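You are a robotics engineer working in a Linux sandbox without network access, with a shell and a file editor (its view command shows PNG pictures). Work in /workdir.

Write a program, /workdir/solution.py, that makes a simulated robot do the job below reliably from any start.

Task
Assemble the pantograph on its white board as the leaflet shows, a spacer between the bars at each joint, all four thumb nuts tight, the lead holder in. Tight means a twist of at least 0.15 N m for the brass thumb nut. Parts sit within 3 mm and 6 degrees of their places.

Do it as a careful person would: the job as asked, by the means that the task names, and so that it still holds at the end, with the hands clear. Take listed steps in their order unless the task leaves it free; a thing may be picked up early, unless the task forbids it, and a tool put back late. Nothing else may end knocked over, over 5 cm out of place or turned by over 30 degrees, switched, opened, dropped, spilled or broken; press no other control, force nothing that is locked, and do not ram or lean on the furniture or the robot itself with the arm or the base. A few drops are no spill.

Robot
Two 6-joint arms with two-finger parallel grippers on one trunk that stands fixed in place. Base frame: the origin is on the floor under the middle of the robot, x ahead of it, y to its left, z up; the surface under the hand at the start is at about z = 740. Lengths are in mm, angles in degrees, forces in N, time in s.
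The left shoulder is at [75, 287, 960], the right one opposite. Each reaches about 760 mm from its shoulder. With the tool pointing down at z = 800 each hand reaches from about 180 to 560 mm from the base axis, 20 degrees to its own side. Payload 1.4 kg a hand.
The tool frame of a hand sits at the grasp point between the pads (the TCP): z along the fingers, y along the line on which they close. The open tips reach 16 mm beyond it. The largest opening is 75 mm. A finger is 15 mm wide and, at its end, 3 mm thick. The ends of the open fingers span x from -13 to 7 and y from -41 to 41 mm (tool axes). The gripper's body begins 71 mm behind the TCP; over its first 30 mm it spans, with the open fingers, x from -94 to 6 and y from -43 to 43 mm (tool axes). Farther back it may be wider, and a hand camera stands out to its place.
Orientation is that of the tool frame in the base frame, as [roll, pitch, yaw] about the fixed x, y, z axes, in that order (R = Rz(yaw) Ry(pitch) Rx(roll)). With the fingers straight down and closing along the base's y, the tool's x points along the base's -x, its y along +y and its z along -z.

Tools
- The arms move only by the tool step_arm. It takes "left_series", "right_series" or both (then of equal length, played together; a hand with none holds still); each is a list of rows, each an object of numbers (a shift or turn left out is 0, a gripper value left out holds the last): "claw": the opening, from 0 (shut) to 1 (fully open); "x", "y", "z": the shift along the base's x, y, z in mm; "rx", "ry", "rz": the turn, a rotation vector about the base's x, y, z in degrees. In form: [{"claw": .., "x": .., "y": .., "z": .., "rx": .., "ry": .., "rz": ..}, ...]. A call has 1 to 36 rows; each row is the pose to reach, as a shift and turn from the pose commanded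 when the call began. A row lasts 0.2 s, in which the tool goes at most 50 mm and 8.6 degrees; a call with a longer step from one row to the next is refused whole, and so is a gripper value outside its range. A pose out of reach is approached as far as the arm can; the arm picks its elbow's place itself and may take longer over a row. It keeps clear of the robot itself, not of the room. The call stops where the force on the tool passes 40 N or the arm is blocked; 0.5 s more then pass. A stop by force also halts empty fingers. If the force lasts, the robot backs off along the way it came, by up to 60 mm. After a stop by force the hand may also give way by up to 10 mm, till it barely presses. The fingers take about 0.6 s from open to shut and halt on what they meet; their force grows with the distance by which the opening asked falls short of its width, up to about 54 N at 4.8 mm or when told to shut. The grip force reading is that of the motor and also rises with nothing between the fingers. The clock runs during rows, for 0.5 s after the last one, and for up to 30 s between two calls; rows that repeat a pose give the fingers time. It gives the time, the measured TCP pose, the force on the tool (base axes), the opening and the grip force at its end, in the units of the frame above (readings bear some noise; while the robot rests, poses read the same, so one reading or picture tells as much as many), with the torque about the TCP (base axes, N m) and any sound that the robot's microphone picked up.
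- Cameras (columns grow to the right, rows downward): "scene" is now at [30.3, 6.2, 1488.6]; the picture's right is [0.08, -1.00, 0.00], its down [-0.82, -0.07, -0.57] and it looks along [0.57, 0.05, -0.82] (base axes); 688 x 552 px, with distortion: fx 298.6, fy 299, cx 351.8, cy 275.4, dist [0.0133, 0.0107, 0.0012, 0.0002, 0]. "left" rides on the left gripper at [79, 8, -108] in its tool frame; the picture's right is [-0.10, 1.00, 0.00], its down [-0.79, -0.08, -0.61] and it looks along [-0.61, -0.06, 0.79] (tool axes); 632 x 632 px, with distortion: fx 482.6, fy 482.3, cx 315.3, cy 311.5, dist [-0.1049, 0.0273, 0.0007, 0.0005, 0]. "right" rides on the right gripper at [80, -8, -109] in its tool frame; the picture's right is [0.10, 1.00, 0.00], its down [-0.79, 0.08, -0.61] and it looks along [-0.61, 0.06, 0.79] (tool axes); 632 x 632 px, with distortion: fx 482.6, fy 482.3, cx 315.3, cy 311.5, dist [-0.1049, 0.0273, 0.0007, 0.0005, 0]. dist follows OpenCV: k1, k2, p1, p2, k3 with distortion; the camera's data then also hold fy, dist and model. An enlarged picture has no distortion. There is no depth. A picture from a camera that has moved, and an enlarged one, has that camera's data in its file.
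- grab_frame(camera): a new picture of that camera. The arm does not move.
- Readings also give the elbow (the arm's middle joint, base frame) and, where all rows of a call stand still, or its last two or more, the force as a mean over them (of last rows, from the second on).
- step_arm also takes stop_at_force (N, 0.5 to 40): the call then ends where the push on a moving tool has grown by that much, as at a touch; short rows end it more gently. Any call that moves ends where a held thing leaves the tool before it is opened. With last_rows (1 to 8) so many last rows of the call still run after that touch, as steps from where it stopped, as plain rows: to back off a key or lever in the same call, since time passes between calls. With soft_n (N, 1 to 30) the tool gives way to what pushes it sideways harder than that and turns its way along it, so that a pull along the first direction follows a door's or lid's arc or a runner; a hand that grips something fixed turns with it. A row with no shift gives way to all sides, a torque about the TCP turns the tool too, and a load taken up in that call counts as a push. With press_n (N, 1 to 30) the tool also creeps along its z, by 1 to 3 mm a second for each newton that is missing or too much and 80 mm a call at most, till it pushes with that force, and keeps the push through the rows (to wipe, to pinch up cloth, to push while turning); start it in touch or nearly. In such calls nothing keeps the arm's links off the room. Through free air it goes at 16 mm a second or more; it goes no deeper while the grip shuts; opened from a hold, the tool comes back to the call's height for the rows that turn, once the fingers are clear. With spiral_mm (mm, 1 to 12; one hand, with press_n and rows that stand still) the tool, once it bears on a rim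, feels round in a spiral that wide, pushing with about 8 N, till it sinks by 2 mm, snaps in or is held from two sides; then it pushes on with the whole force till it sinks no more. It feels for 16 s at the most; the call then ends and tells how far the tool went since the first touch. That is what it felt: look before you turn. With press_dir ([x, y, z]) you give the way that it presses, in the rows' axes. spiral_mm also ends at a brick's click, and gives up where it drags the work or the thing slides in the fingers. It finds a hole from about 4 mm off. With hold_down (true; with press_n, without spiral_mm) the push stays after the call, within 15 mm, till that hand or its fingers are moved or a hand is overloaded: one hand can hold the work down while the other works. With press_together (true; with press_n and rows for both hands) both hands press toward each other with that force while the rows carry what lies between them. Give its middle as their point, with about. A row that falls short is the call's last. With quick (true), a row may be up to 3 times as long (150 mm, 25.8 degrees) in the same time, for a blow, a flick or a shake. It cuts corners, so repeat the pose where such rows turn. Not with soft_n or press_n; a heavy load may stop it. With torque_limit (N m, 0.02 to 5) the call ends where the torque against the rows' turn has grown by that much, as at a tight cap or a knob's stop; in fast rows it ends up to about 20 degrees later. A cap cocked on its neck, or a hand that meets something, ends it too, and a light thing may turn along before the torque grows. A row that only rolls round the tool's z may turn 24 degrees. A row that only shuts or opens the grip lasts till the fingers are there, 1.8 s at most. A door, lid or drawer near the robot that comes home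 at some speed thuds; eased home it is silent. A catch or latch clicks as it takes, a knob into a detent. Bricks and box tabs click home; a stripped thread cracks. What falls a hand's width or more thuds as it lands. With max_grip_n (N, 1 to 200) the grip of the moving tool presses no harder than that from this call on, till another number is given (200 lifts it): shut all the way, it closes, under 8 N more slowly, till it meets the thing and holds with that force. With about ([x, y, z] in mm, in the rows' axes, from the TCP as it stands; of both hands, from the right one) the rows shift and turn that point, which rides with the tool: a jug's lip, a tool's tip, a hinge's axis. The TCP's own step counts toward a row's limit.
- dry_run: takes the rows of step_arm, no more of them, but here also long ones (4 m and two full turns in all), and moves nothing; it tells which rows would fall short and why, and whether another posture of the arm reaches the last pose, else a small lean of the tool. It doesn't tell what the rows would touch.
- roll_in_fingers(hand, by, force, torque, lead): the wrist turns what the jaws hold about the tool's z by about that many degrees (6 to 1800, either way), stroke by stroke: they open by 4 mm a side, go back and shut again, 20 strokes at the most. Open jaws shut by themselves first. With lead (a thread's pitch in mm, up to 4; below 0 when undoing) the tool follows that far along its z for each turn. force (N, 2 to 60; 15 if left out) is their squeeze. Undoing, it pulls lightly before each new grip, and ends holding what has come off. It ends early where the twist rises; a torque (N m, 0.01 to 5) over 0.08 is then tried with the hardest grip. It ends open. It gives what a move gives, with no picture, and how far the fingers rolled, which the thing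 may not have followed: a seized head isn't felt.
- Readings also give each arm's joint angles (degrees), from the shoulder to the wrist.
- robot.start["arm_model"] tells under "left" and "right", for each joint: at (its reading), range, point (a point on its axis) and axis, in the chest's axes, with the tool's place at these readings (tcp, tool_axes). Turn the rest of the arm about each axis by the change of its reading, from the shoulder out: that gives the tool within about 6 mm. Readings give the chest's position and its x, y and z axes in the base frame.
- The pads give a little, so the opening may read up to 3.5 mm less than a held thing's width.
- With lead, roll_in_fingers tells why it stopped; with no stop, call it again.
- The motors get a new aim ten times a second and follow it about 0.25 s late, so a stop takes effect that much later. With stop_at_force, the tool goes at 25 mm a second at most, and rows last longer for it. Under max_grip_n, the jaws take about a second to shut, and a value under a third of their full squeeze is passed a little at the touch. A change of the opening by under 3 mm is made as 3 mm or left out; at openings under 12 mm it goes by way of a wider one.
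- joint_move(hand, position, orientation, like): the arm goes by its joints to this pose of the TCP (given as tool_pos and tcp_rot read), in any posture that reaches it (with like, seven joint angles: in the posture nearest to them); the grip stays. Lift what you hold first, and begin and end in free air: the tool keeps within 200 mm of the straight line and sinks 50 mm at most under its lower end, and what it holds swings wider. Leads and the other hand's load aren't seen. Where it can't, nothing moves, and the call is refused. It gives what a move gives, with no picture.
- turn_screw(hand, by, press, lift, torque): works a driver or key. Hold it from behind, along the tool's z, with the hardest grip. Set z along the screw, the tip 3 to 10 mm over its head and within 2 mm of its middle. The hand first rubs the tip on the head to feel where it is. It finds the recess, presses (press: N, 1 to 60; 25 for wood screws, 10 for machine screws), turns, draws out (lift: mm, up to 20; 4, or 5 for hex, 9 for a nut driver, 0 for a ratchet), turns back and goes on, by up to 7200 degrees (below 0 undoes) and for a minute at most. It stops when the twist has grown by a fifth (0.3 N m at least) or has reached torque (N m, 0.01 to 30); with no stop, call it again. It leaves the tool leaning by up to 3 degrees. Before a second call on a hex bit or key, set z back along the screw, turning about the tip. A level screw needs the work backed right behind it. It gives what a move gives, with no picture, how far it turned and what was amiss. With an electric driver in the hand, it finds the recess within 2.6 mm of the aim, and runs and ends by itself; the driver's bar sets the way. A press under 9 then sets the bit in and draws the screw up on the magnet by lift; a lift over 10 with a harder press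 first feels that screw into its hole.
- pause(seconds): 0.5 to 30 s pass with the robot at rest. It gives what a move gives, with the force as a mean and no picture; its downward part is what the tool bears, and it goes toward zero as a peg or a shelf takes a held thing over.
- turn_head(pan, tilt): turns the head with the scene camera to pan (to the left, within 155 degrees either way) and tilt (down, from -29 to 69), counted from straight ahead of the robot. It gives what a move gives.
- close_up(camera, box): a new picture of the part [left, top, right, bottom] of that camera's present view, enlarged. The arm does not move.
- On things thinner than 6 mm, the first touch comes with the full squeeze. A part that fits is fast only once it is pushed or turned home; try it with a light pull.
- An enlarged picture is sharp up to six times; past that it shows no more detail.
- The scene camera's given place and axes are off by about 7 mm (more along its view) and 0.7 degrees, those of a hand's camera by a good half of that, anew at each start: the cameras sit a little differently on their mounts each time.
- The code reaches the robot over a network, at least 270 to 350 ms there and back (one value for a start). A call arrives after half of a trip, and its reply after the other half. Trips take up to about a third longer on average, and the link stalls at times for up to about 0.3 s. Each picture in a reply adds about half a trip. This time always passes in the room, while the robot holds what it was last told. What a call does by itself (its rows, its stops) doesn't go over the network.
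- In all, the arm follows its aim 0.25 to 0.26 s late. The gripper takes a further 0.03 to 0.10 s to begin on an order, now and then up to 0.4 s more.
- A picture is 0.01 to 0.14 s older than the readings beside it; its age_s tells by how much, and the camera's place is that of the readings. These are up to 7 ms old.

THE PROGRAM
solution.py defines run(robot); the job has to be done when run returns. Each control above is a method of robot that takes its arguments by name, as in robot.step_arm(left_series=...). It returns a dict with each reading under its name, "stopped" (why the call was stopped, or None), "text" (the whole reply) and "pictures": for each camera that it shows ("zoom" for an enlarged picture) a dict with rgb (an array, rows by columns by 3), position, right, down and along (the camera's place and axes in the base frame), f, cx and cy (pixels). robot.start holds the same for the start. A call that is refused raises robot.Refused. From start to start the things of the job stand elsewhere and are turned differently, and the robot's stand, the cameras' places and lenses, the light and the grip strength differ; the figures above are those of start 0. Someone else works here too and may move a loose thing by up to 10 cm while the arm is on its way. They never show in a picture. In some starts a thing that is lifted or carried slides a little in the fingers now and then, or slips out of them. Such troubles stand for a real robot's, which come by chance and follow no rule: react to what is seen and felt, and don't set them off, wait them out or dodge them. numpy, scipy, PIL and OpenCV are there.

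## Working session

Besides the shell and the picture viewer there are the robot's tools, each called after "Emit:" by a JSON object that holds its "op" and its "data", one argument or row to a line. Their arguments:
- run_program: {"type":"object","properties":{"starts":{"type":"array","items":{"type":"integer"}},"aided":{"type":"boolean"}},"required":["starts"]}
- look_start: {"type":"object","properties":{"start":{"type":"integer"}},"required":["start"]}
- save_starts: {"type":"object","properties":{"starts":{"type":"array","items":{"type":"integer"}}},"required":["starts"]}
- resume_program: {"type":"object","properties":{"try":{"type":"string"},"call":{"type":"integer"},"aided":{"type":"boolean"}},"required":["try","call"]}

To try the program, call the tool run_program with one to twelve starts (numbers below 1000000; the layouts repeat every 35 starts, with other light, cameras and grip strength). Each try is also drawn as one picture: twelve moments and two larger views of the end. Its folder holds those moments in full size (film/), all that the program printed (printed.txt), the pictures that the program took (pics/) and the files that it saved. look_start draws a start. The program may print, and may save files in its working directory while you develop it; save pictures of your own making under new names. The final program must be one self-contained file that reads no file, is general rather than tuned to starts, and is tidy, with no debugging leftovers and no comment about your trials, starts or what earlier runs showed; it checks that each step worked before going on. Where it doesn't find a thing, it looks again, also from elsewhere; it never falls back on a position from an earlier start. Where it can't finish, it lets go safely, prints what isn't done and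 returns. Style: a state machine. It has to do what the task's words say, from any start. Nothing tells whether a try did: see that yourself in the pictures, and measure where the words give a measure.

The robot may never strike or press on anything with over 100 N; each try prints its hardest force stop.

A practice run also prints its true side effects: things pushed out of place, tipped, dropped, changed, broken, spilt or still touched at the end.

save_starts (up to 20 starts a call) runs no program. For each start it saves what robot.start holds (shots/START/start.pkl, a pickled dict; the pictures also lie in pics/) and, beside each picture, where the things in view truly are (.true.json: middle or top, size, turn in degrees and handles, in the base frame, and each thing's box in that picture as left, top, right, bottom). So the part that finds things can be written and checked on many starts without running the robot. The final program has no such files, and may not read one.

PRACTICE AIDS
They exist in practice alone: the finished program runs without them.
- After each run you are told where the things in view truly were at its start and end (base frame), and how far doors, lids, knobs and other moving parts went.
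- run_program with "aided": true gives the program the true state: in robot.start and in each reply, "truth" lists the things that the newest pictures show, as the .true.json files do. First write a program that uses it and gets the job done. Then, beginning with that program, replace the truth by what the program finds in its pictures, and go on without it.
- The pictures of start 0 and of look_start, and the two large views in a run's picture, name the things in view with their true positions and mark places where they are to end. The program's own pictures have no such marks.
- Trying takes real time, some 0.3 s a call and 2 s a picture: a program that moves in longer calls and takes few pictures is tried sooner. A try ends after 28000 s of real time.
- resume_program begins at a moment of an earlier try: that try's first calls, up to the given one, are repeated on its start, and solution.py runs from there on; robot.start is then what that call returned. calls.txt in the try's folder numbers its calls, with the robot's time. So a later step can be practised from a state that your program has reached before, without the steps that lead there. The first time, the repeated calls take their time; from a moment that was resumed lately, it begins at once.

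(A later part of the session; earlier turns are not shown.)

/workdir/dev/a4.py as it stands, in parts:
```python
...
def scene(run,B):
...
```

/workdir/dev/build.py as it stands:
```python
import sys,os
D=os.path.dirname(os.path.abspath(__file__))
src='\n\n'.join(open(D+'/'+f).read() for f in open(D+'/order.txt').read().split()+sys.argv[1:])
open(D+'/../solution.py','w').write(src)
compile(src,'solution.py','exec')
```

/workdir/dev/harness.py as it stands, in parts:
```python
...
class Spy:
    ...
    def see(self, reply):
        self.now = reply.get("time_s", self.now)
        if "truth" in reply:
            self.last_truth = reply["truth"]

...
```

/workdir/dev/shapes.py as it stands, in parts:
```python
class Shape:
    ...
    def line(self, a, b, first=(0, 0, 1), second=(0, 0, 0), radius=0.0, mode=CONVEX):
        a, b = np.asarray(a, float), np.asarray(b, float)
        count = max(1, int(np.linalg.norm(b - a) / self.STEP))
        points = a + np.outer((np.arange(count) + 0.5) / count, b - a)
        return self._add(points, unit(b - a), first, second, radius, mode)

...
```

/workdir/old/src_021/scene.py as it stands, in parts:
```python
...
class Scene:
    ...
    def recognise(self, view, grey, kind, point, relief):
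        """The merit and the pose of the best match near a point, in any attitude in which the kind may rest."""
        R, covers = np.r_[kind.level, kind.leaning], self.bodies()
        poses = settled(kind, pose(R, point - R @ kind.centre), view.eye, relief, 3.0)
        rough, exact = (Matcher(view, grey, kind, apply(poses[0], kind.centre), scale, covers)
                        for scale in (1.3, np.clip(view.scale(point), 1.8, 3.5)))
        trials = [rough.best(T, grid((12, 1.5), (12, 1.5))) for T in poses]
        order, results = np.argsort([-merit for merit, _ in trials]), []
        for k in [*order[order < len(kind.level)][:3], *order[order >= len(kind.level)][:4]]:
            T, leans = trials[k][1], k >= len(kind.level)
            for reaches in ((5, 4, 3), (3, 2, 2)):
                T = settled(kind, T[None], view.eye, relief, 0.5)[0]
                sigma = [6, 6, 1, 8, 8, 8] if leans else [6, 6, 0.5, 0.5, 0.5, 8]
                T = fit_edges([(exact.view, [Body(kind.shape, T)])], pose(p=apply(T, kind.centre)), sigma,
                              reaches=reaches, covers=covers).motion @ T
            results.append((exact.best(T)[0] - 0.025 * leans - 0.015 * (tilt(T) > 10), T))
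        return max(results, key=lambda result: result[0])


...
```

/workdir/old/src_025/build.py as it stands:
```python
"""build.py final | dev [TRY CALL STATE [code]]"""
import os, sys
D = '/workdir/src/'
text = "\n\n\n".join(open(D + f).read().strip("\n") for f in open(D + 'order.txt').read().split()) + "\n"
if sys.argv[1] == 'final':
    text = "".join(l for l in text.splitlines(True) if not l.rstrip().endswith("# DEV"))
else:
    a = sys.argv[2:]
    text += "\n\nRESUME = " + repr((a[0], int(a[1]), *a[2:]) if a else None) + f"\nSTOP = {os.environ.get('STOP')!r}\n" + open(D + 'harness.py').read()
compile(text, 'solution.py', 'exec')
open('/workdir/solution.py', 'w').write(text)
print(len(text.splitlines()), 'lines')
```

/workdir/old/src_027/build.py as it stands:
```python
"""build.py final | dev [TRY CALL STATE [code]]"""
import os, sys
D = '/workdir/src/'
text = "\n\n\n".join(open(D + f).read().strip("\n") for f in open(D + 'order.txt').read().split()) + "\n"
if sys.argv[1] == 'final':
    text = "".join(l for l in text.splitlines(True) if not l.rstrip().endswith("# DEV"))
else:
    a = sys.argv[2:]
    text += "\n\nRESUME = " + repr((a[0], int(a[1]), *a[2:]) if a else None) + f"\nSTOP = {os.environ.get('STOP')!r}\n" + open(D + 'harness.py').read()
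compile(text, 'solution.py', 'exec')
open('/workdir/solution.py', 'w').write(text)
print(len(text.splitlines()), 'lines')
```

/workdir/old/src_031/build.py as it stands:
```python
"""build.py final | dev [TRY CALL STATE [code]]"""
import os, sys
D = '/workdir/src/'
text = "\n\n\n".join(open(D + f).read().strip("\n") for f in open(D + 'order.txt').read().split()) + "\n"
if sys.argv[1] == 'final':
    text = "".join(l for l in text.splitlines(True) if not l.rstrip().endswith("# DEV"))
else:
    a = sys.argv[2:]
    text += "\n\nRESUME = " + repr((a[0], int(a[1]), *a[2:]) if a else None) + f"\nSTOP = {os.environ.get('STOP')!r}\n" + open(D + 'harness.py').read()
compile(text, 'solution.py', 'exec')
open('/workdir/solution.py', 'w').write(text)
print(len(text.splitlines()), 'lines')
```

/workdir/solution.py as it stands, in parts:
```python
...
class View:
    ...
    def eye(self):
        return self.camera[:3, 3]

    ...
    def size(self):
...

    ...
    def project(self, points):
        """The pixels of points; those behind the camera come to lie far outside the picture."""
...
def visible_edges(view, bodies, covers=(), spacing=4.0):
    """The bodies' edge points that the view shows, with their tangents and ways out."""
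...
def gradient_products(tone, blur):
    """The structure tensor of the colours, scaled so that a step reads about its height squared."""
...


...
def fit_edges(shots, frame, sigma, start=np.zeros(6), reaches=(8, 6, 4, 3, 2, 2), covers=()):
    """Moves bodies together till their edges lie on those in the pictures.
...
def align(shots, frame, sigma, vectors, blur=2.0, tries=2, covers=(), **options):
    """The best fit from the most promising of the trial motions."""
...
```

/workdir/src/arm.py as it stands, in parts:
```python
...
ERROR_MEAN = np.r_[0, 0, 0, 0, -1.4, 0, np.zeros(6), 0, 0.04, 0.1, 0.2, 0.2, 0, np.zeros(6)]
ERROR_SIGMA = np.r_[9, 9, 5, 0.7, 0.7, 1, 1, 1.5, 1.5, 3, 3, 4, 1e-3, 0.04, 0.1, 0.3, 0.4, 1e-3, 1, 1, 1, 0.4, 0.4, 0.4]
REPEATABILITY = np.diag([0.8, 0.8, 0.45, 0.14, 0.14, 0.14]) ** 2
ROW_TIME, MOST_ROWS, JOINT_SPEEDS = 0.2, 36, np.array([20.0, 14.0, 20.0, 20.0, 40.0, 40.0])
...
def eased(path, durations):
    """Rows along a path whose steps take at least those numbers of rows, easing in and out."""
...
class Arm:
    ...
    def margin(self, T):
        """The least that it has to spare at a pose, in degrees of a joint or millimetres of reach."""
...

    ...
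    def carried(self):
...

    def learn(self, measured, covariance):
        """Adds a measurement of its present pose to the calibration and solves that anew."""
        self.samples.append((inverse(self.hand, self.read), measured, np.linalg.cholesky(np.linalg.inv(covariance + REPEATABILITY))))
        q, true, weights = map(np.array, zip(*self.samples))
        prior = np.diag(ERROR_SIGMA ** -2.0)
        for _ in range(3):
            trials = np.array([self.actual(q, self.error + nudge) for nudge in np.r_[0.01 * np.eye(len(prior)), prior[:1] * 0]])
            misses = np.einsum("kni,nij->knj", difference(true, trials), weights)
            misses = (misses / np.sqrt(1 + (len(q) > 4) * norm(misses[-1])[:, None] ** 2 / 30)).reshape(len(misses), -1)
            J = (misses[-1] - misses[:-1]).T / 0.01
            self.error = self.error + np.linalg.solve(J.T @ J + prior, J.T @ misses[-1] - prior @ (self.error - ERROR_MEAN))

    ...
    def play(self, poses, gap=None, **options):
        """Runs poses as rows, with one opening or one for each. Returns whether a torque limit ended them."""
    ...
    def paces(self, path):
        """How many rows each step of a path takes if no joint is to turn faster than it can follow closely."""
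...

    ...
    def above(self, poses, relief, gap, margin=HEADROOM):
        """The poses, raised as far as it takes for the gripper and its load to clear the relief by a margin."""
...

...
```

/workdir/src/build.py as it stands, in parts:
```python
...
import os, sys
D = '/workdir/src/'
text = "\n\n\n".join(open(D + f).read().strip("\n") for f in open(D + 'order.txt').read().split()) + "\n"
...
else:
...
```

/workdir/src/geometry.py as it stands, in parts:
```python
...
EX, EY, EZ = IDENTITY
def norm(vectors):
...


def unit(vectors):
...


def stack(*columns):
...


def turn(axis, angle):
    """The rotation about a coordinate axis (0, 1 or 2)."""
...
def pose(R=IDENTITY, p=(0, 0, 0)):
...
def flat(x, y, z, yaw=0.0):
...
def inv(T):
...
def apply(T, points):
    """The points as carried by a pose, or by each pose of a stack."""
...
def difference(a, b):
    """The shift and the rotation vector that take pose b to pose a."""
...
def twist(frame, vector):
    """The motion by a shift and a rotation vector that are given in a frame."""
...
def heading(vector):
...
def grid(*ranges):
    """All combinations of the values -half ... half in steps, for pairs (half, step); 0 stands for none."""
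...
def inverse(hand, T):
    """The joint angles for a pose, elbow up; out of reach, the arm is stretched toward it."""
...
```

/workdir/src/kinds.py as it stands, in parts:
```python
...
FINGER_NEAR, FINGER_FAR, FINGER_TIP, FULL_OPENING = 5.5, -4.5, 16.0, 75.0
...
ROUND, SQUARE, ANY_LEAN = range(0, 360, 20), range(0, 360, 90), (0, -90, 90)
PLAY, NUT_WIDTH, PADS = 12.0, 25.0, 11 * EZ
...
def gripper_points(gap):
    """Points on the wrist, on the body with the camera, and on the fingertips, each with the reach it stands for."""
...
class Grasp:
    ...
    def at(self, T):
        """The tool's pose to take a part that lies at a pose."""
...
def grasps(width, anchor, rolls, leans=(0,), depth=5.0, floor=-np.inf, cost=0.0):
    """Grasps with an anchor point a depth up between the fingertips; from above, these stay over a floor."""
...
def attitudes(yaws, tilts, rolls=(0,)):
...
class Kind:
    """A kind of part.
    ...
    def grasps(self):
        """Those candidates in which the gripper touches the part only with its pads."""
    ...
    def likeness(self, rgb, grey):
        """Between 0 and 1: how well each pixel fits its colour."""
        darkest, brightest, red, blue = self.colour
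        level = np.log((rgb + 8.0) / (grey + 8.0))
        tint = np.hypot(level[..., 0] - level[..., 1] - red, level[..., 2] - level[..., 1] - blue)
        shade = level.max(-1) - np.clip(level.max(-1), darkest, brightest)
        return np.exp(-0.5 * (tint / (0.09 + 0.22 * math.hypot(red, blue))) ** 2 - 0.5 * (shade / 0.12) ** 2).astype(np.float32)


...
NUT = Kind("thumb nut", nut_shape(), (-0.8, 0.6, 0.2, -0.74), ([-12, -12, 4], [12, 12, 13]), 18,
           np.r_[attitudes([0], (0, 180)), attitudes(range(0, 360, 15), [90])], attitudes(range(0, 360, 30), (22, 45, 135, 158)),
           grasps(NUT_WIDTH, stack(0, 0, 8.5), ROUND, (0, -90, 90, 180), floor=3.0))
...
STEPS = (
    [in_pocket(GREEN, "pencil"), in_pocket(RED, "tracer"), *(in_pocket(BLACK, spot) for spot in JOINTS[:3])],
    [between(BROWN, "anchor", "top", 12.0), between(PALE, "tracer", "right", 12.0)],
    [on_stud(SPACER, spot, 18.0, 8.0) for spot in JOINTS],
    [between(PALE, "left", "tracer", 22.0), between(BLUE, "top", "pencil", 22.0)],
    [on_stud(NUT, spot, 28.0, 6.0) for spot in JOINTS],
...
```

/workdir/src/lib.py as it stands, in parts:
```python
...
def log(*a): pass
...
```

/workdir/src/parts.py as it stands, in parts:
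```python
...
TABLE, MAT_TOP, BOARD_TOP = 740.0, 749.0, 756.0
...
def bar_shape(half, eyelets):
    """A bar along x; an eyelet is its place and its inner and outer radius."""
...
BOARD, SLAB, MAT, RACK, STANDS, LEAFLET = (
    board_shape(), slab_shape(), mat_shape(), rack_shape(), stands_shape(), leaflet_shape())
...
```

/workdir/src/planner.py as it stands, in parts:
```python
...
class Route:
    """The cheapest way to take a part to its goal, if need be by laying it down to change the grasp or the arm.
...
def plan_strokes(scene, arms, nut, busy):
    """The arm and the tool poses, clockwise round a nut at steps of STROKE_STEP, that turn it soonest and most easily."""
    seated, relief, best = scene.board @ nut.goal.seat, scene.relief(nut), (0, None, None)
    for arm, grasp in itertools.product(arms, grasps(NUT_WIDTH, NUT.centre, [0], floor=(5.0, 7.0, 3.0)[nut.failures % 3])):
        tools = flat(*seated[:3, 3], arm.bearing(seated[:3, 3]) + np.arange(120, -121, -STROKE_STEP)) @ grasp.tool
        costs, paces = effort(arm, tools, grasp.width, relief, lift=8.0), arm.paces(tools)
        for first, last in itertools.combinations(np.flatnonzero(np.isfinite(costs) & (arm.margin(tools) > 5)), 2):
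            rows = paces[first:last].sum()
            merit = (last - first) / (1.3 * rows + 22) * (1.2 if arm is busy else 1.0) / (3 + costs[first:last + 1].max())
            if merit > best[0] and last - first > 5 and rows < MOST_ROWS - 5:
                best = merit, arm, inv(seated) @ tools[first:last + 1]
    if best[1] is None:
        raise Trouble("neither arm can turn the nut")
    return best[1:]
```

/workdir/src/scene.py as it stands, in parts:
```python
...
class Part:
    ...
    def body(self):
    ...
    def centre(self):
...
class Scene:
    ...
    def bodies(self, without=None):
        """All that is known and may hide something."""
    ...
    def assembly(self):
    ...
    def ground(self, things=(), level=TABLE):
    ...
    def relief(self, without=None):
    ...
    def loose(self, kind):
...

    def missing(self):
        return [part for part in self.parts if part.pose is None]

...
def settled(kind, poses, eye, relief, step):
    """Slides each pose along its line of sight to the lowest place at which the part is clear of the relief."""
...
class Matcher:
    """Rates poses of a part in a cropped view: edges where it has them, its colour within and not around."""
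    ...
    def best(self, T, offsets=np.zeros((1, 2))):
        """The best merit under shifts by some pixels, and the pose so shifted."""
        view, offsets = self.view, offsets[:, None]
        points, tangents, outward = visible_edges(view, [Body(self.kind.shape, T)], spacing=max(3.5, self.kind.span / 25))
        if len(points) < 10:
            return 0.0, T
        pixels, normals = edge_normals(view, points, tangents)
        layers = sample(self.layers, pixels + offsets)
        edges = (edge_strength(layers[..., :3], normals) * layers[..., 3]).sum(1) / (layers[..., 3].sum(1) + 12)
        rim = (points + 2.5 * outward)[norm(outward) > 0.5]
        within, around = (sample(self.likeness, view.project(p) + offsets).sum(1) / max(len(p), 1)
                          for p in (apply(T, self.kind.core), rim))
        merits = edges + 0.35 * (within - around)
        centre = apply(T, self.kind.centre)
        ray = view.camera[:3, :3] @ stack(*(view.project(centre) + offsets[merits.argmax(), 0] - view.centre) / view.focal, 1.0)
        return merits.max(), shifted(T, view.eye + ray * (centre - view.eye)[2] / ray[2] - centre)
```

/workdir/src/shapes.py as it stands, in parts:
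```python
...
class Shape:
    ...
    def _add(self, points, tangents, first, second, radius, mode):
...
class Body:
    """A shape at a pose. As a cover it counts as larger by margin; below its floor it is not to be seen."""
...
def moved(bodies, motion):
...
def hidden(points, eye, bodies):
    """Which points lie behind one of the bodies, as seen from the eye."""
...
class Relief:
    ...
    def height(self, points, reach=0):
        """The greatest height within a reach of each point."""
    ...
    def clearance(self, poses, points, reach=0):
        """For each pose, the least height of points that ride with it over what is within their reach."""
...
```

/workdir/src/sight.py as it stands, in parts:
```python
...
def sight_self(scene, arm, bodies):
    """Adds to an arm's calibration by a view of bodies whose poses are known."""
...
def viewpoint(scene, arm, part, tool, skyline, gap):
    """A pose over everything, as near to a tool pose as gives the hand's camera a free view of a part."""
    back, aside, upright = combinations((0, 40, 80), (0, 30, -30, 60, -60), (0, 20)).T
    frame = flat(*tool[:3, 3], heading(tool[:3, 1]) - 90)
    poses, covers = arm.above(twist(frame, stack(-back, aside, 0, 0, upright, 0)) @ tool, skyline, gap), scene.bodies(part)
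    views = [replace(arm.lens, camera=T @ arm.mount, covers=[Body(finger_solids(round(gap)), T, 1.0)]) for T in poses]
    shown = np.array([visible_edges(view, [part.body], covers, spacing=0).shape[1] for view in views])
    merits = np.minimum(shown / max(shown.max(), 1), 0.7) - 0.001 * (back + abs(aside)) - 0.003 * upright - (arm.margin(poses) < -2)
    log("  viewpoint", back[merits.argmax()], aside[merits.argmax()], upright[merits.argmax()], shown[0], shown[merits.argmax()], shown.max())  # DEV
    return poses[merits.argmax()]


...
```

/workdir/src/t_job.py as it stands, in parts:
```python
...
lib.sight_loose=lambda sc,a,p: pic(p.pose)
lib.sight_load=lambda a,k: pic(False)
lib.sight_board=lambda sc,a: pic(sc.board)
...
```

```bash
cd /workdir; awk 'length>120 {print FILENAME": "FNR": "$0}' $(sed 's#^#src/#; s# # src/#g' src/order.txt) | grep -v DEV
```

```text
src/geometry.py: 157:     q = np.degrees(stack(-side * np.radians(heading(wrist)), rise, bend, lean - rise - bend, -side * swing, -side * roll))
src/shapes.py: 50:         return self._add(a + np.outer((np.arange(count) + 0.5) / count, b - a), unit(b - a), first, second, radius, mode)
src/shapes.py: 156:             outline = cv2.getStructuringElement(cv2.MORPH_ELLIPSE if reach < 16 else cv2.MORPH_RECT, (2 * reach + 1,) * 2)
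src/parts.py: 4: SPOTS = {"anchor": (-83, 122), "tracer": (-83, 0), "pencil": (-83, -122), "left": (7, 61), "right": (7, -61), "top": (97, 0)}
src/kinds.py: 15:         shape.hull([[x, side * (gap / 2 + y), z] for z, far, thick in slices for x in (FINGER_NEAR, far) for y in (0, thick)])
src/kinds.py: 76:     return [replace(hold, tool=pose(turn(2, roll) @ turn(0, 90), middle) @ hold.tool) for roll in SQUARE for hold in holds]
src/kinds.py: 125:         return np.exp(-0.5 * (tint / (0.09 + 0.22 * math.hypot(red, blue))) ** 2 - 0.5 * (shade / 0.12) ** 2).astype(np.float32)
src/kinds.py: 147:     return Kind(name, bar_shape(half, eyelets), colour, ([-half, -11, 4], [half, 11, 6]), turns, level, leaning, sum(holds, []))
src/kinds.py: 163:               grasps(20, stack(0, 0, 2), ROUND, depth=5.5, floor=-3.5) + grasps(20, stack(0, 0, 2), ROUND, floor=0.4, cost=6.0))
src/kinds.py: 165:            np.r_[attitudes([0], (0, 180)), attitudes(range(0, 360, 15), [90])], attitudes(range(0, 360, 30), (22, 45, 135, 158)),
src/kinds.py: 174:     """A place on the board. A part engages a depth above its seat and is let go a drop above it, after a press that deep."""
src/scene.py: 44:         return [Body(BOARD, self.board), Body(LEAFLET, self.leaflet), *(Body(shape, T) for shape, T in self.mats.items())]
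src/scene.py: 95:         fit = align([(close, [Body(BOARD, guess), *mounted])], guess, [9, 9, 9, 1, 1, 2] if first else [9, 9, 0.1, 0.01, 0.01, 2],
src/scene.py: 114:             fit = align([(close, moved(bodies, rough))], rough @ guess, [5, 5, 0.1, 0.01, 0.01, 2], grid((6, 2), (6, 2), 0, 0, 0, (2, 1)))
src/scene.py: 146:             is_bare = part.goal in STEPS[0] and not hidden(part.centre[None], part.centre + 100 * EZ, self.bodies(part))[0]
src/scene.py: 189:             found = [Matcher(view, grey, kind, apply(home, kind.centre), 1.8, self.bodies()).best(home, grid((4, 1), (4, 1)))
src/scene.py: 215:         inside = [solid.depth(apply(inv(body.pose), points)) < 1.0 for body in self.bodies() for solid in body.shape.solids]
src/scene.py: 237:             products, rim = gradient_products(np.log(rgb.astype(np.float32) + 40), 0.6), turn(2, np.arange(0, 360, 15))[:, :2, 0]
src/scene.py: 246:         middle = apply(settled(kind, pose(kind.level[:1], point - kind.level[0] @ kind.centre), view.eye, relief, 3.0)[0], kind.centre)
src/scene.py: 247:         rough, exact = (Matcher(view, grey, kind, middle, scale, covers) for scale in (1.3, np.clip(view.scale(point), 1.8, 3.5)))
src/scene.py: 252:             for _, T in sorted((rough.best(T, grid((12, 1.5), (12, 1.5))) for T in poses), key=lambda trial: -trial[0])[:4]:
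src/scene.py: 290:         points, tangents, outward = visible_edges(view, [Body(self.kind.shape, T)], spacing=max(3.5, self.kind.span / 25))
src/scene.py: 301:         ray = view.camera[:3, :3] @ stack(*(view.project(centre) + offsets[merits.argmax(), 0] - view.centre) / view.focal, 1.0)
src/arm.py: 73:         self.samples.append((inverse(self.hand, self.read), measured, np.linalg.cholesky(np.linalg.inv(covariance + REPEATABILITY))))
src/arm.py: 77:             trials = np.array([self.actual(q, self.error + nudge) for nudge in np.r_[0.01 * np.eye(len(prior)), prior[:1] * 0]])
src/arm.py: 81:             self.error = self.error + np.linalg.solve(J.T @ J + prior, J.T @ misses[-1] - prior @ (self.error - ERROR_MEAN))
src/arm.py: 119:         self.play([*eased(path, np.max([shifts / (ROW_TIME * speed), turns / 7.0, self.paces(path) / 2], 0)), path[-1]], gap)
src/planner.py: 43:     points, base = apply(poses, skin), apply(poses, kind.centre + grid(*((half, half / 3) for half in np.minimum(kind.reach, 30) + 4)))
src/planner.py: 45:     safe = (ground.height(base).min(1) > level - 0.2) & (level < BOARD_TOP + 0.1) & (points[..., 0].min(1) > scene.front + 12)
src/planner.py: 63:         whims = np.random.default_rng(part.failures).uniform(0, 0.4 * min(part.failures, 4), (len(arms), len(self.grasps)))
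src/planner.py: 117:     """The arm and the tool poses, clockwise round a nut at steps of STROKE_STEP, that turn it soonest and most easily."""
src/planner.py: 119:     for arm, grasp in itertools.product(arms, grasps(NUT_WIDTH, NUT.centre, [0], floor=(5.0, 7.0, 3.0)[nut.failures % 3])):
src/planner.py: 124:             merit = (last - first) / (1.3 * rows + 22) * (1.2 if arm is busy else 1.0) / (3 + costs[first:last + 1].max())
src/sight.py: 30:         trials = pose(tool_rot(arm.bearing(point) + yaw, np.minimum(pitch + 2.5 * steps, 44)), point + 8 * steps[:, None] * inward)
src/sight.py: 35:         sight_self(scene, arm, scene.assembly() if plate is board else [b for b in scene.bodies() if b.shape is not LEAFLET])
src/sight.py: 52:             fit = fit_edges([(view, moved(bodies, rough.motion))], pose(p=arm.pose[:3, 3]), sigma, reaches=(2,), covers=covers)
src/sight.py: 63:     poses, covers = arm.above(twist(frame, stack(-back, aside, 0, 0, upright, 0)) @ tool, skyline, gap), scene.bodies(part)
src/sight.py: 66:     merits = np.minimum(shown / max(shown.max(), 1), 0.7) - 0.001 * (back + abs(aside)) - 0.003 * upright - (arm.margin(poses) < -2)
src/sight.py: 96:                   (0.5, [4, 2, 4, 10, 20, 10], grid((6, 1.5), (1.5, 1.5), (6, 1.5), askew, (40, 10), askew))) for way in ways]
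src/sight.py: 127:                 (1.0, [1.2, 1.2, 0.7, 0.7, 0.7, 1], grid((2, 1), (2, 1), 0, 0, 0, 0)), (0.75, [1, 1, 8, 3, 4, 2], above))
src/job.py: 30:     NUDGES = ((0, 0), (0, 0), (1.2, 0), (-1.2, 0), (0, 1), (0, -1), (2.3, 0), (-2.3, 0), (1.2, 1), (-1.2, -1), (1.2, -1), (-1.2, 1))
src/job.py: 106:             routes = [Route(scene, self.arms, part, goal, daring) for part in scene.loose(goal.kind) if part.pose is not None]
src/job.py: 114:         """Looks from the hands at parts that seem out of reach, and over the table for those that the head does not see."""
src/job.py: 167:         if route.relief.clearance(self.grasp.at(part.pose), *gripper_points(self.grasp.width)[2]) < 2.0 and part.kind.size[2] < 5:
src/job.py: 244:             change = difference(wanted, arm.carried.pose) * min(1.0, leeway / norm(miss).max()) * (0.85 if look else 1.0)
```

```bash
cd /workdir; mkdir -p old/src_032; cp src/*.py old/src_032/; python3 src/build.py final; cp solution.py /tmp/before.py; python3 - <<'E'
def sub(f,*pairs):
    p='/workdir/src/'+f; s=open(p).read()
    for a,b in pairs:
        assert s.count(a)==1,(f,a,s.count(a))
        s=s.replace(a,b)
    open(p,'w').write(s)
sub('geometry.py',("""    q = np.degrees(stack(-side * np.radians(heading(wrist)), rise, bend, lean - rise - bend, -side * swing, -side * roll))
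    return q + [0, 0,""","""    q = stack(-side * np.radians(heading(wrist)), rise, bend, lean - rise - bend, -side * swing, -side * roll)
    return np.degrees(q) + [0, 0,"""))
sub('shapes.py',("""        return self._add(a + np.outer((np.arange(count) + 0.5) / count, b - a), unit(b - a), first, second, radius, mode)""",
"""        points = a + np.outer((np.arange(count) + 0.5) / count, b - a)
        return self._add(points, unit(b - a), first, second, radius, mode)"""),
("""            outline = cv2.getStructuringElement(cv2.MORPH_ELLIPSE if reach < 16 else cv2.MORPH_RECT, (2 * reach + 1,) * 2)
            self.levels[reach] = cv2.dilate(self.levels[0], outline)""",
"""            outline = cv2.MORPH_ELLIPSE if reach < 16 else cv2.MORPH_RECT
            self.levels[reach] = cv2.dilate(self.levels[0], cv2.getStructuringElement(outline, (2 * reach + 1,) * 2))"""))
sub('parts.py',(""""pencil": (-83, -122), "left\"""",""""pencil": (-83, -122),\n         "left\""""))
sub('kinds.py',("""z] for z, far, thick in slices for x in (FINGER_NEAR, far)""","""z]\n                    for z, far, thick in slices for x in (FINGER_NEAR, far)"""),
("""@ hold.tool) for roll in SQUARE""","""@ hold.tool)\n            for roll in SQUARE"""),
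("""        tint = np.hypot(level[..., 0] - level[..., 1] - red, level[..., 2] - level[..., 1] - blue)
""","""        tint = np.hypot(level[..., 0] - level[..., 1] - red, level[..., 2] - level[..., 1] - blue)
        leeway = 0.09 + 0.22 * math.hypot(red, blue)
"""),("(tint / (0.09 + 0.22 * math.hypot(red, blue)))","(tint / leeway)"),
("""    return Kind(name, bar_shape(half, eyelets), colour, ([-half, -11, 4], [half, 11, 6]), turns, level, leaning, sum(holds, []))""",
"""    corners = [-half, -11, 4], [half, 11, 6]
    return Kind(name, bar_shape(half, eyelets), colour, corners, turns, level, leaning, sum(holds, []))"""),
("floor=-3.5) + grasps(20,","floor=-3.5)\n              + grasps(20,"),
("[90])], attitudes(range(0, 360, 30), (22, 45,","[90])],\n           attitudes(range(0, 360, 30), (22, 45,"),
('''"""A place on the board. A part engages a depth above its seat and is let go a drop above it, after a press that deep."""''',
'''"""A place on the board.

    A part engages a depth above its seat and is let go a drop above it, after a press that deep.
    """'''))
sub('scene.py',("""        return [Body(BOARD, self.board), Body(LEAFLET, self.leaflet), *(Body(shape, T) for shape, T in self.mats.items())]""",
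"""        return [Body(shape, T) for shape, T in {BOARD: self.board, LEAFLET: self.leaflet, **self.mats}.items()]"""),
("""        fit = align([(close, [Body(BOARD, guess), *mounted])], guess, [9, 9, 9, 1, 1, 2] if first else [9, 9, 0.1, 0.01, 0.01, 2],
                    grid((6, 2), (6, 2), 0, 0, 0, (2, 1)))""",
"""        sigma = [9, 9, 9, 1, 1, 2] if first else [9, 9, 0.1, 0.01, 0.01, 2]
        fit = align([(close, [Body(BOARD, guess), *mounted])], guess, sigma, grid((6, 2), (6, 2), 0, 0, 0, (2, 1)))"""),
("[5, 5, 0.1, 0.01, 0.01, 2], grid((6, 2)","[5, 5, 0.1, 0.01, 0.01, 2],\n                        grid((6, 2)"),
("""            is_bare = part.goal in STEPS[0] and not hidden(part.centre[None], part.centre + 100 * EZ, self.bodies(part))[0]
            if is_bare and self.merit(views, part) < self.FOUND - 0.1:""",
"""            if part.goal in STEPS[0] and self.is_bare(part) and self.merit(views, part) < self.FOUND - 0.1:"""),
("""    def missing(self):""","""    def is_bare(self, part):
        return not hidden(part.centre[None], part.centre + 100 * EZ, self.bodies(part))[0]

    def missing(self):"""),
("""            found = [Matcher(view, grey, kind, apply(home, kind.centre), 1.8, self.bodies()).best(home, grid((4, 1), (4, 1)))
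                     for view in views]""",
"""            matchers = (Matcher(view, grey, kind, apply(home, kind.centre), 1.8, self.bodies()) for view in views)
            found = [matcher.best(home, grid((4, 1), (4, 1))) for matcher in matchers]"""),
("< 1.0 for body in self.bodies() for solid","< 1.0\n                  for body in self.bodies() for solid"),
("""            products, rim = gradient_products(np.log(rgb.astype(np.float32) + 40), 0.6), turn(2, np.arange(0, 360, 15))[:, :2, 0]""",
"""            products = gradient_products(np.log(rgb.astype(np.float32) + 40), 0.6)
            rim = turn(2, np.arange(0, 360, 15))[:, :2, 0]"""),
("""        middle = apply(settled(kind, pose(kind.level[:1], point - kind.level[0] @ kind.centre), view.eye, relief, 3.0)[0], kind.centre)
        rough, exact = (Matcher(view, grey, kind, middle, scale, covers) for scale in (1.3, np.clip(view.scale(point), 1.8, 3.5)))""",
"""        lying = settled(kind, pose(kind.level[:1], point - kind.level[0] @ kind.centre), view.eye, relief, 3.0)[0]
        rough, exact = (Matcher(view, grey, kind, apply(lying, kind.centre), scale, covers)
                        for scale in (1.3, np.clip(view.scale(point), 1.8, 3.5)))"""),
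("""            for _, T in sorted((rough.best(T, grid((12, 1.5), (12, 1.5))) for T in poses), key=lambda trial: -trial[0])[:4]:""",
"""            trials = [rough.best(T, grid((12, 1.5), (12, 1.5))) for T in poses]
            for _, T in sorted(trials, key=lambda trial: -trial[0])[:4]:"""),
("""        view, offsets = self.view, offsets[:, None]
        points, tangents, outward = visible_edges(view, [Body(self.kind.shape, T)], spacing=max(3.5, self.kind.span / 25))""",
"""        view, offsets, spacing = self.view, offsets[:, None], max(3.5, self.kind.span / 25)
        points, tangents, outward = visible_edges(view, [Body(self.kind.shape, T)], spacing=spacing)"""),
("""        ray = view.camera[:3, :3] @ stack(*(view.project(centre) + offsets[merits.argmax(), 0] - view.centre) / view.focal, 1.0)""",
"""        pixel = view.project(centre) + offsets[merits.argmax(), 0]
        ray = view.camera[:3, :3] @ stack(*(pixel - view.centre) / view.focal, 1.0)"""))
sub('arm.py',("""        self.samples.append((inverse(self.hand, self.read), measured, np.linalg.cholesky(np.linalg.inv(covariance + REPEATABILITY))))""",
"""        weight = np.linalg.cholesky(np.linalg.inv(covariance + REPEATABILITY))
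        self.samples.append((inverse(self.hand, self.read), measured, weight))"""),
("""        prior = np.diag(ERROR_SIGMA ** -2.0)
""","""        prior, nudges = np.diag(ERROR_SIGMA ** -2.0), 0.01 * np.eye(len(ERROR_MEAN) + 1, len(ERROR_MEAN))
"""),("for nudge in np.r_[0.01 * np.eye(len(prior)), prior[:1] * 0]])","for nudge in nudges])"),
("""            self.error = self.error + np.linalg.solve(J.T @ J + prior, J.T @ misses[-1] - prior @ (self.error - ERROR_MEAN))""",
"""            pull = J.T @ misses[-1] - prior @ (self.error - ERROR_MEAN)
            self.error = self.error + np.linalg.solve(J.T @ J + prior, pull)"""),
("""        self.play([*eased(path, np.max([shifts / (ROW_TIME * speed), turns / 7.0, self.paces(path) / 2], 0)), path[-1]], gap)""",
"""        durations = np.max([shifts / (ROW_TIME * speed), turns / 7.0, self.paces(path) / 2], 0)
        self.play([*eased(path, durations), path[-1]], gap)"""))
sub('planner.py',("""    points, base = apply(poses, skin), apply(poses, kind.centre + grid(*((half, half / 3) for half in np.minimum(kind.reach, 30) + 4)))
    level = points[..., 2].min(1)
    safe = (ground.height(base).min(1) > level - 0.2) & (level < BOARD_TOP + 0.1) & (points[..., 0].min(1) > scene.front + 12)""",
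"""    base = apply(poses, kind.centre + grid(*((half, half / 3) for half in np.minimum(kind.reach, 30) + 4)))
    nearest, _, level = apply(poses, skin).min(1).T
    safe = (ground.height(base).min(1) > level - 0.2) & (level < BOARD_TOP + 0.1) & (nearest > scene.front + 12)"""),
("""        whims = np.random.default_rng(part.failures).uniform(0, 0.4 * min(part.failures, 4), (len(arms), len(self.grasps)))
        self.extra = whims + [""","""        whims = np.random.default_rng(part.failures).random((len(arms), len(self.grasps)))
        self.extra = 0.4 * min(part.failures, 4) * whims + ["""),
("that turn it soonest and most easily.","that turn it with most ease."),
("""    for arm, grasp in itertools.product(arms, grasps(NUT_WIDTH, NUT.centre, [0], floor=(5.0, 7.0, 3.0)[nut.failures % 3])):""",
"""    holds = grasps(NUT_WIDTH, NUT.centre, [0], floor=(5.0, 7.0, 3.0)[nut.failures % 3])
    for arm, grasp in itertools.product(arms, holds):"""),
("""            rows = paces[first:last].sum()
            merit = (last - first) / (1.3 * rows + 22) * (1.2 if arm is busy else 1.0) / (3 + costs[first:last + 1].max())""",
"""            rows, worst = paces[first:last].sum(), costs[first:last + 1].max()
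            merit = (last - first) / (1.3 * rows + 22) * (1.2 if arm is busy else 1.0) / (3 + worst)"""))
sub('sight.py',("""44)), point + 8 * steps""","""44)),\n                      point + 8 * steps"""),
("""        sight_self(scene, arm, scene.assembly() if plate is board else [b for b in scene.bodies() if b.shape is not LEAFLET])""",
"""        everything = [body for body in scene.bodies() if body.shape is not LEAFLET]
        sight_self(scene, arm, scene.assembly() if plate is board else everything)"""),
("""            fit = fit_edges([(view, moved(bodies, rough.motion))], pose(p=arm.pose[:3, 3]), sigma, reaches=(2,), covers=covers)""",
"""            shots = [(view, moved(bodies, rough.motion))]
            fit = fit_edges(shots, pose(p=arm.pose[:3, 3]), sigma, reaches=(2,), covers=covers)"""),
("""    frame = flat(*tool[:3, 3], heading(tool[:3, 1]) - 90)
    poses, covers = arm.above(twist(frame, stack(-back, aside, 0, 0, upright, 0)) @ tool, skyline, gap), scene.bodies(part)""",
"""    frame, covers = flat(*tool[:3, 3], heading(tool[:3, 1]) - 90), scene.bodies(part)
    poses = arm.above(twist(frame, stack(-back, aside, 0, 0, upright, 0)) @ tool, skyline, gap)"""),
("""    merits = np.minimum(shown / max(shown.max(), 1), 0.7) - 0.001 * (back + abs(aside)) - 0.003 * upright - (arm.margin(poses) < -2)""",
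"""    costs = 0.001 * (back + abs(aside)) + 0.003 * upright + (arm.margin(poses) < -2)
    merits = np.minimum(shown / max(shown.max(), 1), 0.7) - costs"""),
("(40, 10), askew))) for way in ways]","(40, 10), askew)))\n            for way in ways]"),
("0, 0, 0, 0)), (0.75, [1, 1, 8,","0, 0, 0, 0)),\n                (0.75, [1, 1, 8,"))
sub('job.py',("(2.3, 0), (-2.3, 0), (1.2, 1)","(2.3, 0), (-2.3, 0),\n              (1.2, 1)"),
("""            routes = [Route(scene, self.arms, part, goal, daring) for part in scene.loose(goal.kind) if part.pose is not None]""",
"""            routes = [Route(scene, self.arms, part, goal, daring)
                      for part in scene.loose(goal.kind) if part.pose is not None]"""),
("and over the table for those that the head does not see.","and over the table for those that are missing."),
("""        if route.relief.clearance(self.grasp.at(part.pose), *gripper_points(self.grasp.width)[2]) < 2.0 and part.kind.size[2] < 5:""",
"""        room = route.relief.clearance(self.grasp.at(part.pose), *gripper_points(self.grasp.width)[2])
        if room < 2.0 and part.kind.size[2] < 5:"""),
("""            change = difference(wanted, arm.carried.pose) * min(1.0, leeway / norm(miss).max()) * (0.85 if look else 1.0)""",
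"""            share = min(1.0, leeway / norm(miss).max()) * (0.85 if look else 1.0)
            change = difference(wanted, arm.carried.pose) * share"""))
E
python3 src/build.py final; awk 'length>120' solution.py; diff /tmp/before.py solution.py | wc -l; cat src/t_survey.py; cat src/lib.py | head -30
```

```text
1962 lines
1995 lines
235
import sys; sys.path.insert(0,'/workdir/src')
import lib
from lib import *
from t_plan import NAMES
class Fake:
    def __init__(s,d):
        s.p=[loadfile(f) for f in sorted(glob.glob(d+'/pics/*.png')) if 'scene' in f or 'zoom' in f]
        k=max(i for i,p in enumerate(s.p[:4]) if 'dist' in p and p['f']<400); s.p=s.p[k:k+5]; s.k=0
        if '008_' in d: s.p=[s.p[i] for i in (0,1,2,3,1)]
    def grab_frame(s,camera): s.k=0; return {'pictures':{'scene':s.p[0]}}
    def close_up(s,camera,box): s.k+=1; return {'pictures':{'zoom':s.p[s.k]}}
def survey(d):
    sc=Scene(Fake(d)); sc.survey(); return sc
if __name__=='__main__':
  for d in sorted(sum((glob.glob('/workdir/runs/'+a) for a in sys.argv[1:]),[])):
    n=int(d.split('start')[1])%35; t=time.process_time(); sc=survey(d); t=time.process_time()-t
    pickle.dump((sc.board,[sc.mats[RACK],sc.mats[STANDS]],sc.leaflet,sc.front,[p.pose for p in sc.parts]),open(f'/tmp/scene{n}.pkl','wb'))
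    L=layout(n); b=[t for t in L if t['name']=='pantograph board'][0]; toT=flat(*b['centre'][:2],BOARD_TOP,b['yaw']+90)@inv(sc.board); out=[]
    for th in L:
        k=NAMES.get(th['name'])
        if k is None: continue
        s=k.shape.skin; c=(s.min(0)+s.max(0))/2
        ps=[p for p in sc.parts if p.kind is k and p.pose is not None]
        if not ps: continue
        p=min(ps,key=lambda p:norm(apply(toT@p.pose,c)-th['centre'])); e=apply(toT@p.pose,c)-th['centre']
        if norm(e)>5 or abs(th['tilt']-tilt(p.pose))>4: out.append(f"{th['name'][:5]}{np.round(e)} tilt {th['tilt']}/{tilt(p.pose):.0f}")
    print(n,f'cpu {t:.0f}','missing',[p.kind.name for p in sc.missing()],*out,flush=True)
import os,json,glob,pickle,sys,time
from PIL import Image
sys.path.insert(0,'/workdir/dev')
from mont import mont
from layouts import layout
D='/workdir/src'
for _f in open(D+'/order.txt').read().split():
    exec(compile(open(D+'/'+_f).read(),_f,'exec'))
np.set_printoptions(suppress=True,linewidth=170,precision=2)
def loadfile(f):
    p=json.load(open(f[:-4]+'.json')); p['rgb']=np.array(Image.open(f).convert('RGB')); return p
def loadpic(run,n):
    return loadfile(glob.glob(f'/workdir/runs/{run}*/pics/{n:03d}_*.png')[0])
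def draw(view,bodies,covers=(),up=1,img=None,col=(255,0,255),gamma=0.8):
    if img is None:
        img=cv2.resize(((view.rgb/255.)**gamma*255).astype(np.uint8),None,fx=up,fy=up,interpolation=cv2.INTER_CUBIC)
    if bodies:
        p=view.project(visible_edges(view,bodies,covers)[0])
        for u in (p+0.5)*up-0.5: cv2.circle(img,(int(u[0]*16),int(u[1]*16)),10,col,-1,cv2.LINE_AA,4)
    return img
SURVEYS=(0,1,3,4,5,7,9,12,13,19,25,32)
def survey_pics(s):
    return [loadfile(f) for f in sorted(glob.glob(f'/workdir/runs/008_start{s}/pics/*.png'))[-4:]]
class FakeArm:
    def __init__(s,c):
        s.c=c; s.pose=c['pose']; s.gap=c['gap']; s.hand=c['hand']; s.load=None
    @property
    def carried(s): return Body(s.load.shape,s.pose@s.load.pose)
    def look(s,*a):
        v=View.of(loadfile(s.c['file'])); v.camera=s.c['camera']; v.covers=[Body(finger_solids(round(s.gap)),s.pose,1.0)]
```

```bash
cd /workdir; (python3 src/t_survey.py '031_*' > /tmp/a.txt 2>&1 & sed -i 's/lib.sight_load=lambda a,k: pic(False)/lib.sight_load=lambda a,k,**o: pic(False)/' src/t_job.py; python3 src/t_job.py n 12 19 31 32 > /tmp/b.txt 2>&1; wait); cat /tmp/a.txt /tmp/b.txt; STOP=CHECK python3 src/build.py dev
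```

```text
22 cpu 18 missing []
24 cpu 23 missing []
28 cpu 22 missing []
29 cpu 19 missing []
30 cpu 19 missing []
33 cpu 18 missing []
34 cpu 17 missing []
1 cpu 16 missing []
3 cpu 16 missing []
5 cpu 17 missing []
7 cpu 15 missing []
10 cpu 15 missing []
12 sim 1304 cpu 54 gre0R0w14m49>0 red2R40w6m31>40 bla2L40w6m24>40 bla9R31w20m38>0+ bla3L44w6m31>46 bla10R0w20m38>0+ bla6L44w6m31>46+ bla0L0w6m52>0 lon0L0w22m47>0 sho0L0w22m46>0 spa0L20w20m53>20 spa2L20w20m36>20 spa2R20w20m51>20 spa2R20w20m46>20 sho0L0w22m40>0 lon1L0w22m30>0 thu0L10w25m48>10/l184p10m24 thu0L10w25m35>10/l192p0m27 thu0L20w25m33>20/l192p0m26 thu0R20w25m31>20/l208p12m27 lea0R10w12m30>10
19 sim 1232 cpu 42 gre0R0w20m37>0 red0R20w6m36>20 bla1R28w6m66>28 bla1R35w6m28>35 bla2R21w6m12>48 lon0L0w22m43>0 sho0L10w22m54>10 spa2R28w20m10>28 spa2R28w20m53>28 spa2R10w20m60>10 spa2R0w20m48>0 sho0L0w22m39>0 lon1L0w22m29>0 thu1L28w25m42>28/l112p28m25 thu1R28w25m38>28/l192p0m25 thu0R10w25m43>10/r184p10m24 thu0R0w25m54>0/r200p0m20 lea0R20w12m42>20
31 sim 1175 cpu 40 gre0R10w20m35>10 red0R10w6m37>10 bla1L28w6m23>28 bla1L28w6m20>28 bla0R12w6m35>12 lon0L0w22m49>0 sho0L0w22m47>0 spa2L20w20m37>20 spa2L28w20m32>28 spa2R10w20m52>10 spa2R10w20m51>10 sho0L0w22m44>0 lon1L0w22m36>0 thu0L20w25m57>20/l200p10m13 thu0L20w25m35>20/l192p0m26 thu0R12w25m49>12/r200p10m16 thu0R10w25m30>10/r192p10m21 lea0R10w12m33>10
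32 sim 1252 cpu 39 gre0R0w20m27>0 red0R0w6m25>0 bla0R20w6m66>20 bla0R10w6m33>10 bla8R29w20m40>0+ bla3R45w6m18>46 lon0L0w22m45>0 sho0L10w22m57>10 spa0R20w20m37>20 spa2R10w20m60>10 spa2R0w20m48>0 spa2R0w20m48>0 sho0L0w22m39>0 lon1L12w22m25>12 thu0R20w25m39>20/r120p28m29 thu0R10w25m41>10/r192p10m18 thu0R0w25m53>0/r192p0m26 thu0R0w25m52>0/r192p0m27 lea0R20w12m43>20
2194 lines
```

Emit:
{"op": "run_program", "data": {
  "starts": [12],
  "aided": true
}}

```text
start 12: the program ran to its end; ended at 190 s after 85 calls; force stops 0; side effects: none; picture: runs/033_start12/film.png
truly, at the start (base frame, mm): pantograph board middle [420.0, 148.0, 763.0], turned -85.0 degrees; long brown bar middle [403.0, 425.0, 764.0], turned 0.0 degrees; short pale bar middle [403.0, 485.0, 764.0], turned 0.0 degrees; long blue bar middle [403.0, 543.0, 764.0], turned 0.0 degrees; short pale bar middle [403.0, 367.0, 764.0], turned 0.0 degrees; black pivot middle [580.0, -31.0, 759.0], turned -60.0 degrees; white spacer middle [378.0, -75.0, 759.0], turned -90.0 degrees; black pivot middle [426.0, -217.0, 772.0], turned 108.0 degrees; white spacer middle [378.0, -130.0, 759.0], turned -90.0 degrees; black pivot middle [394.0, -332.0, 750.0], turned 2.0 degrees; white spacer middle [378.0, -185.0, 759.0], turned -90.0 degrees; red tracer pivot middle [541.0, -216.0, 772.0], turned 97.0 degrees; white spacer middle [378.0, -240.0, 759.0], turned -90.0 degrees; green pencil socket middle [320.0, -280.0, 769.0], turned -34.0 degrees; orange lead holder middle [521.0, -185.0, 803.0], turned -90.0 degrees; brass thumb nut middle [298.0, -75.0, 755.0], turned -90.0 degrees
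truly, at the end (base frame, mm): pantograph board middle [420.0, 148.0, 763.0], turned -85.0 degrees; long brown bar middle [403.0, 425.0, 764.0], turned 0.0 degrees; short pale bar middle [403.0, 485.0, 764.0], turned 0.0 degrees; long blue bar middle [403.0, 543.0, 764.0], turned 0.0 degrees; short pale bar middle [403.0, 367.0, 764.0], turned 0.0 degrees; white spacer middle [378.0, -75.0, 759.0], turned -90.0 degrees; black pivot middle [426.0, -217.0, 772.0], turned 108.0 degrees; white spacer middle [378.0, -130.0, 759.0], turned -90.0 degrees; white spacer middle [378.0, -185.0, 759.0], turned -90.0 degrees; white spacer middle [378.0, -240.0, 759.0], turned -90.0 degrees; green pencil socket middle [348.0, 19.0, 770.0], turned -85.0 degrees; brass thumb nut middle [298.0, -75.0, 755.0], turned -90.0 degrees; brass thumb nut middle [298.0, -130.0, 755.0], turned -90.0 degrees; brass thumb nut middle [298.0, -185.0, 755.0], turned -90.0 degrees; brass thumb nut middle [298.0, -240.0, 755.0], turned -90.0 degrees; pivot board middle [403.0, -165.0, 765.0], turned -90.0 degrees
```

```bash
cd /workdir; python3 src/build.py final; mkdir -p old/src_034; cp src/*.py solution.py old/src_034/; md5sum solution.py
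```

```text
1995 lines
6af6c426d6a63801cf2c858ca5696ff1  solution.py
```

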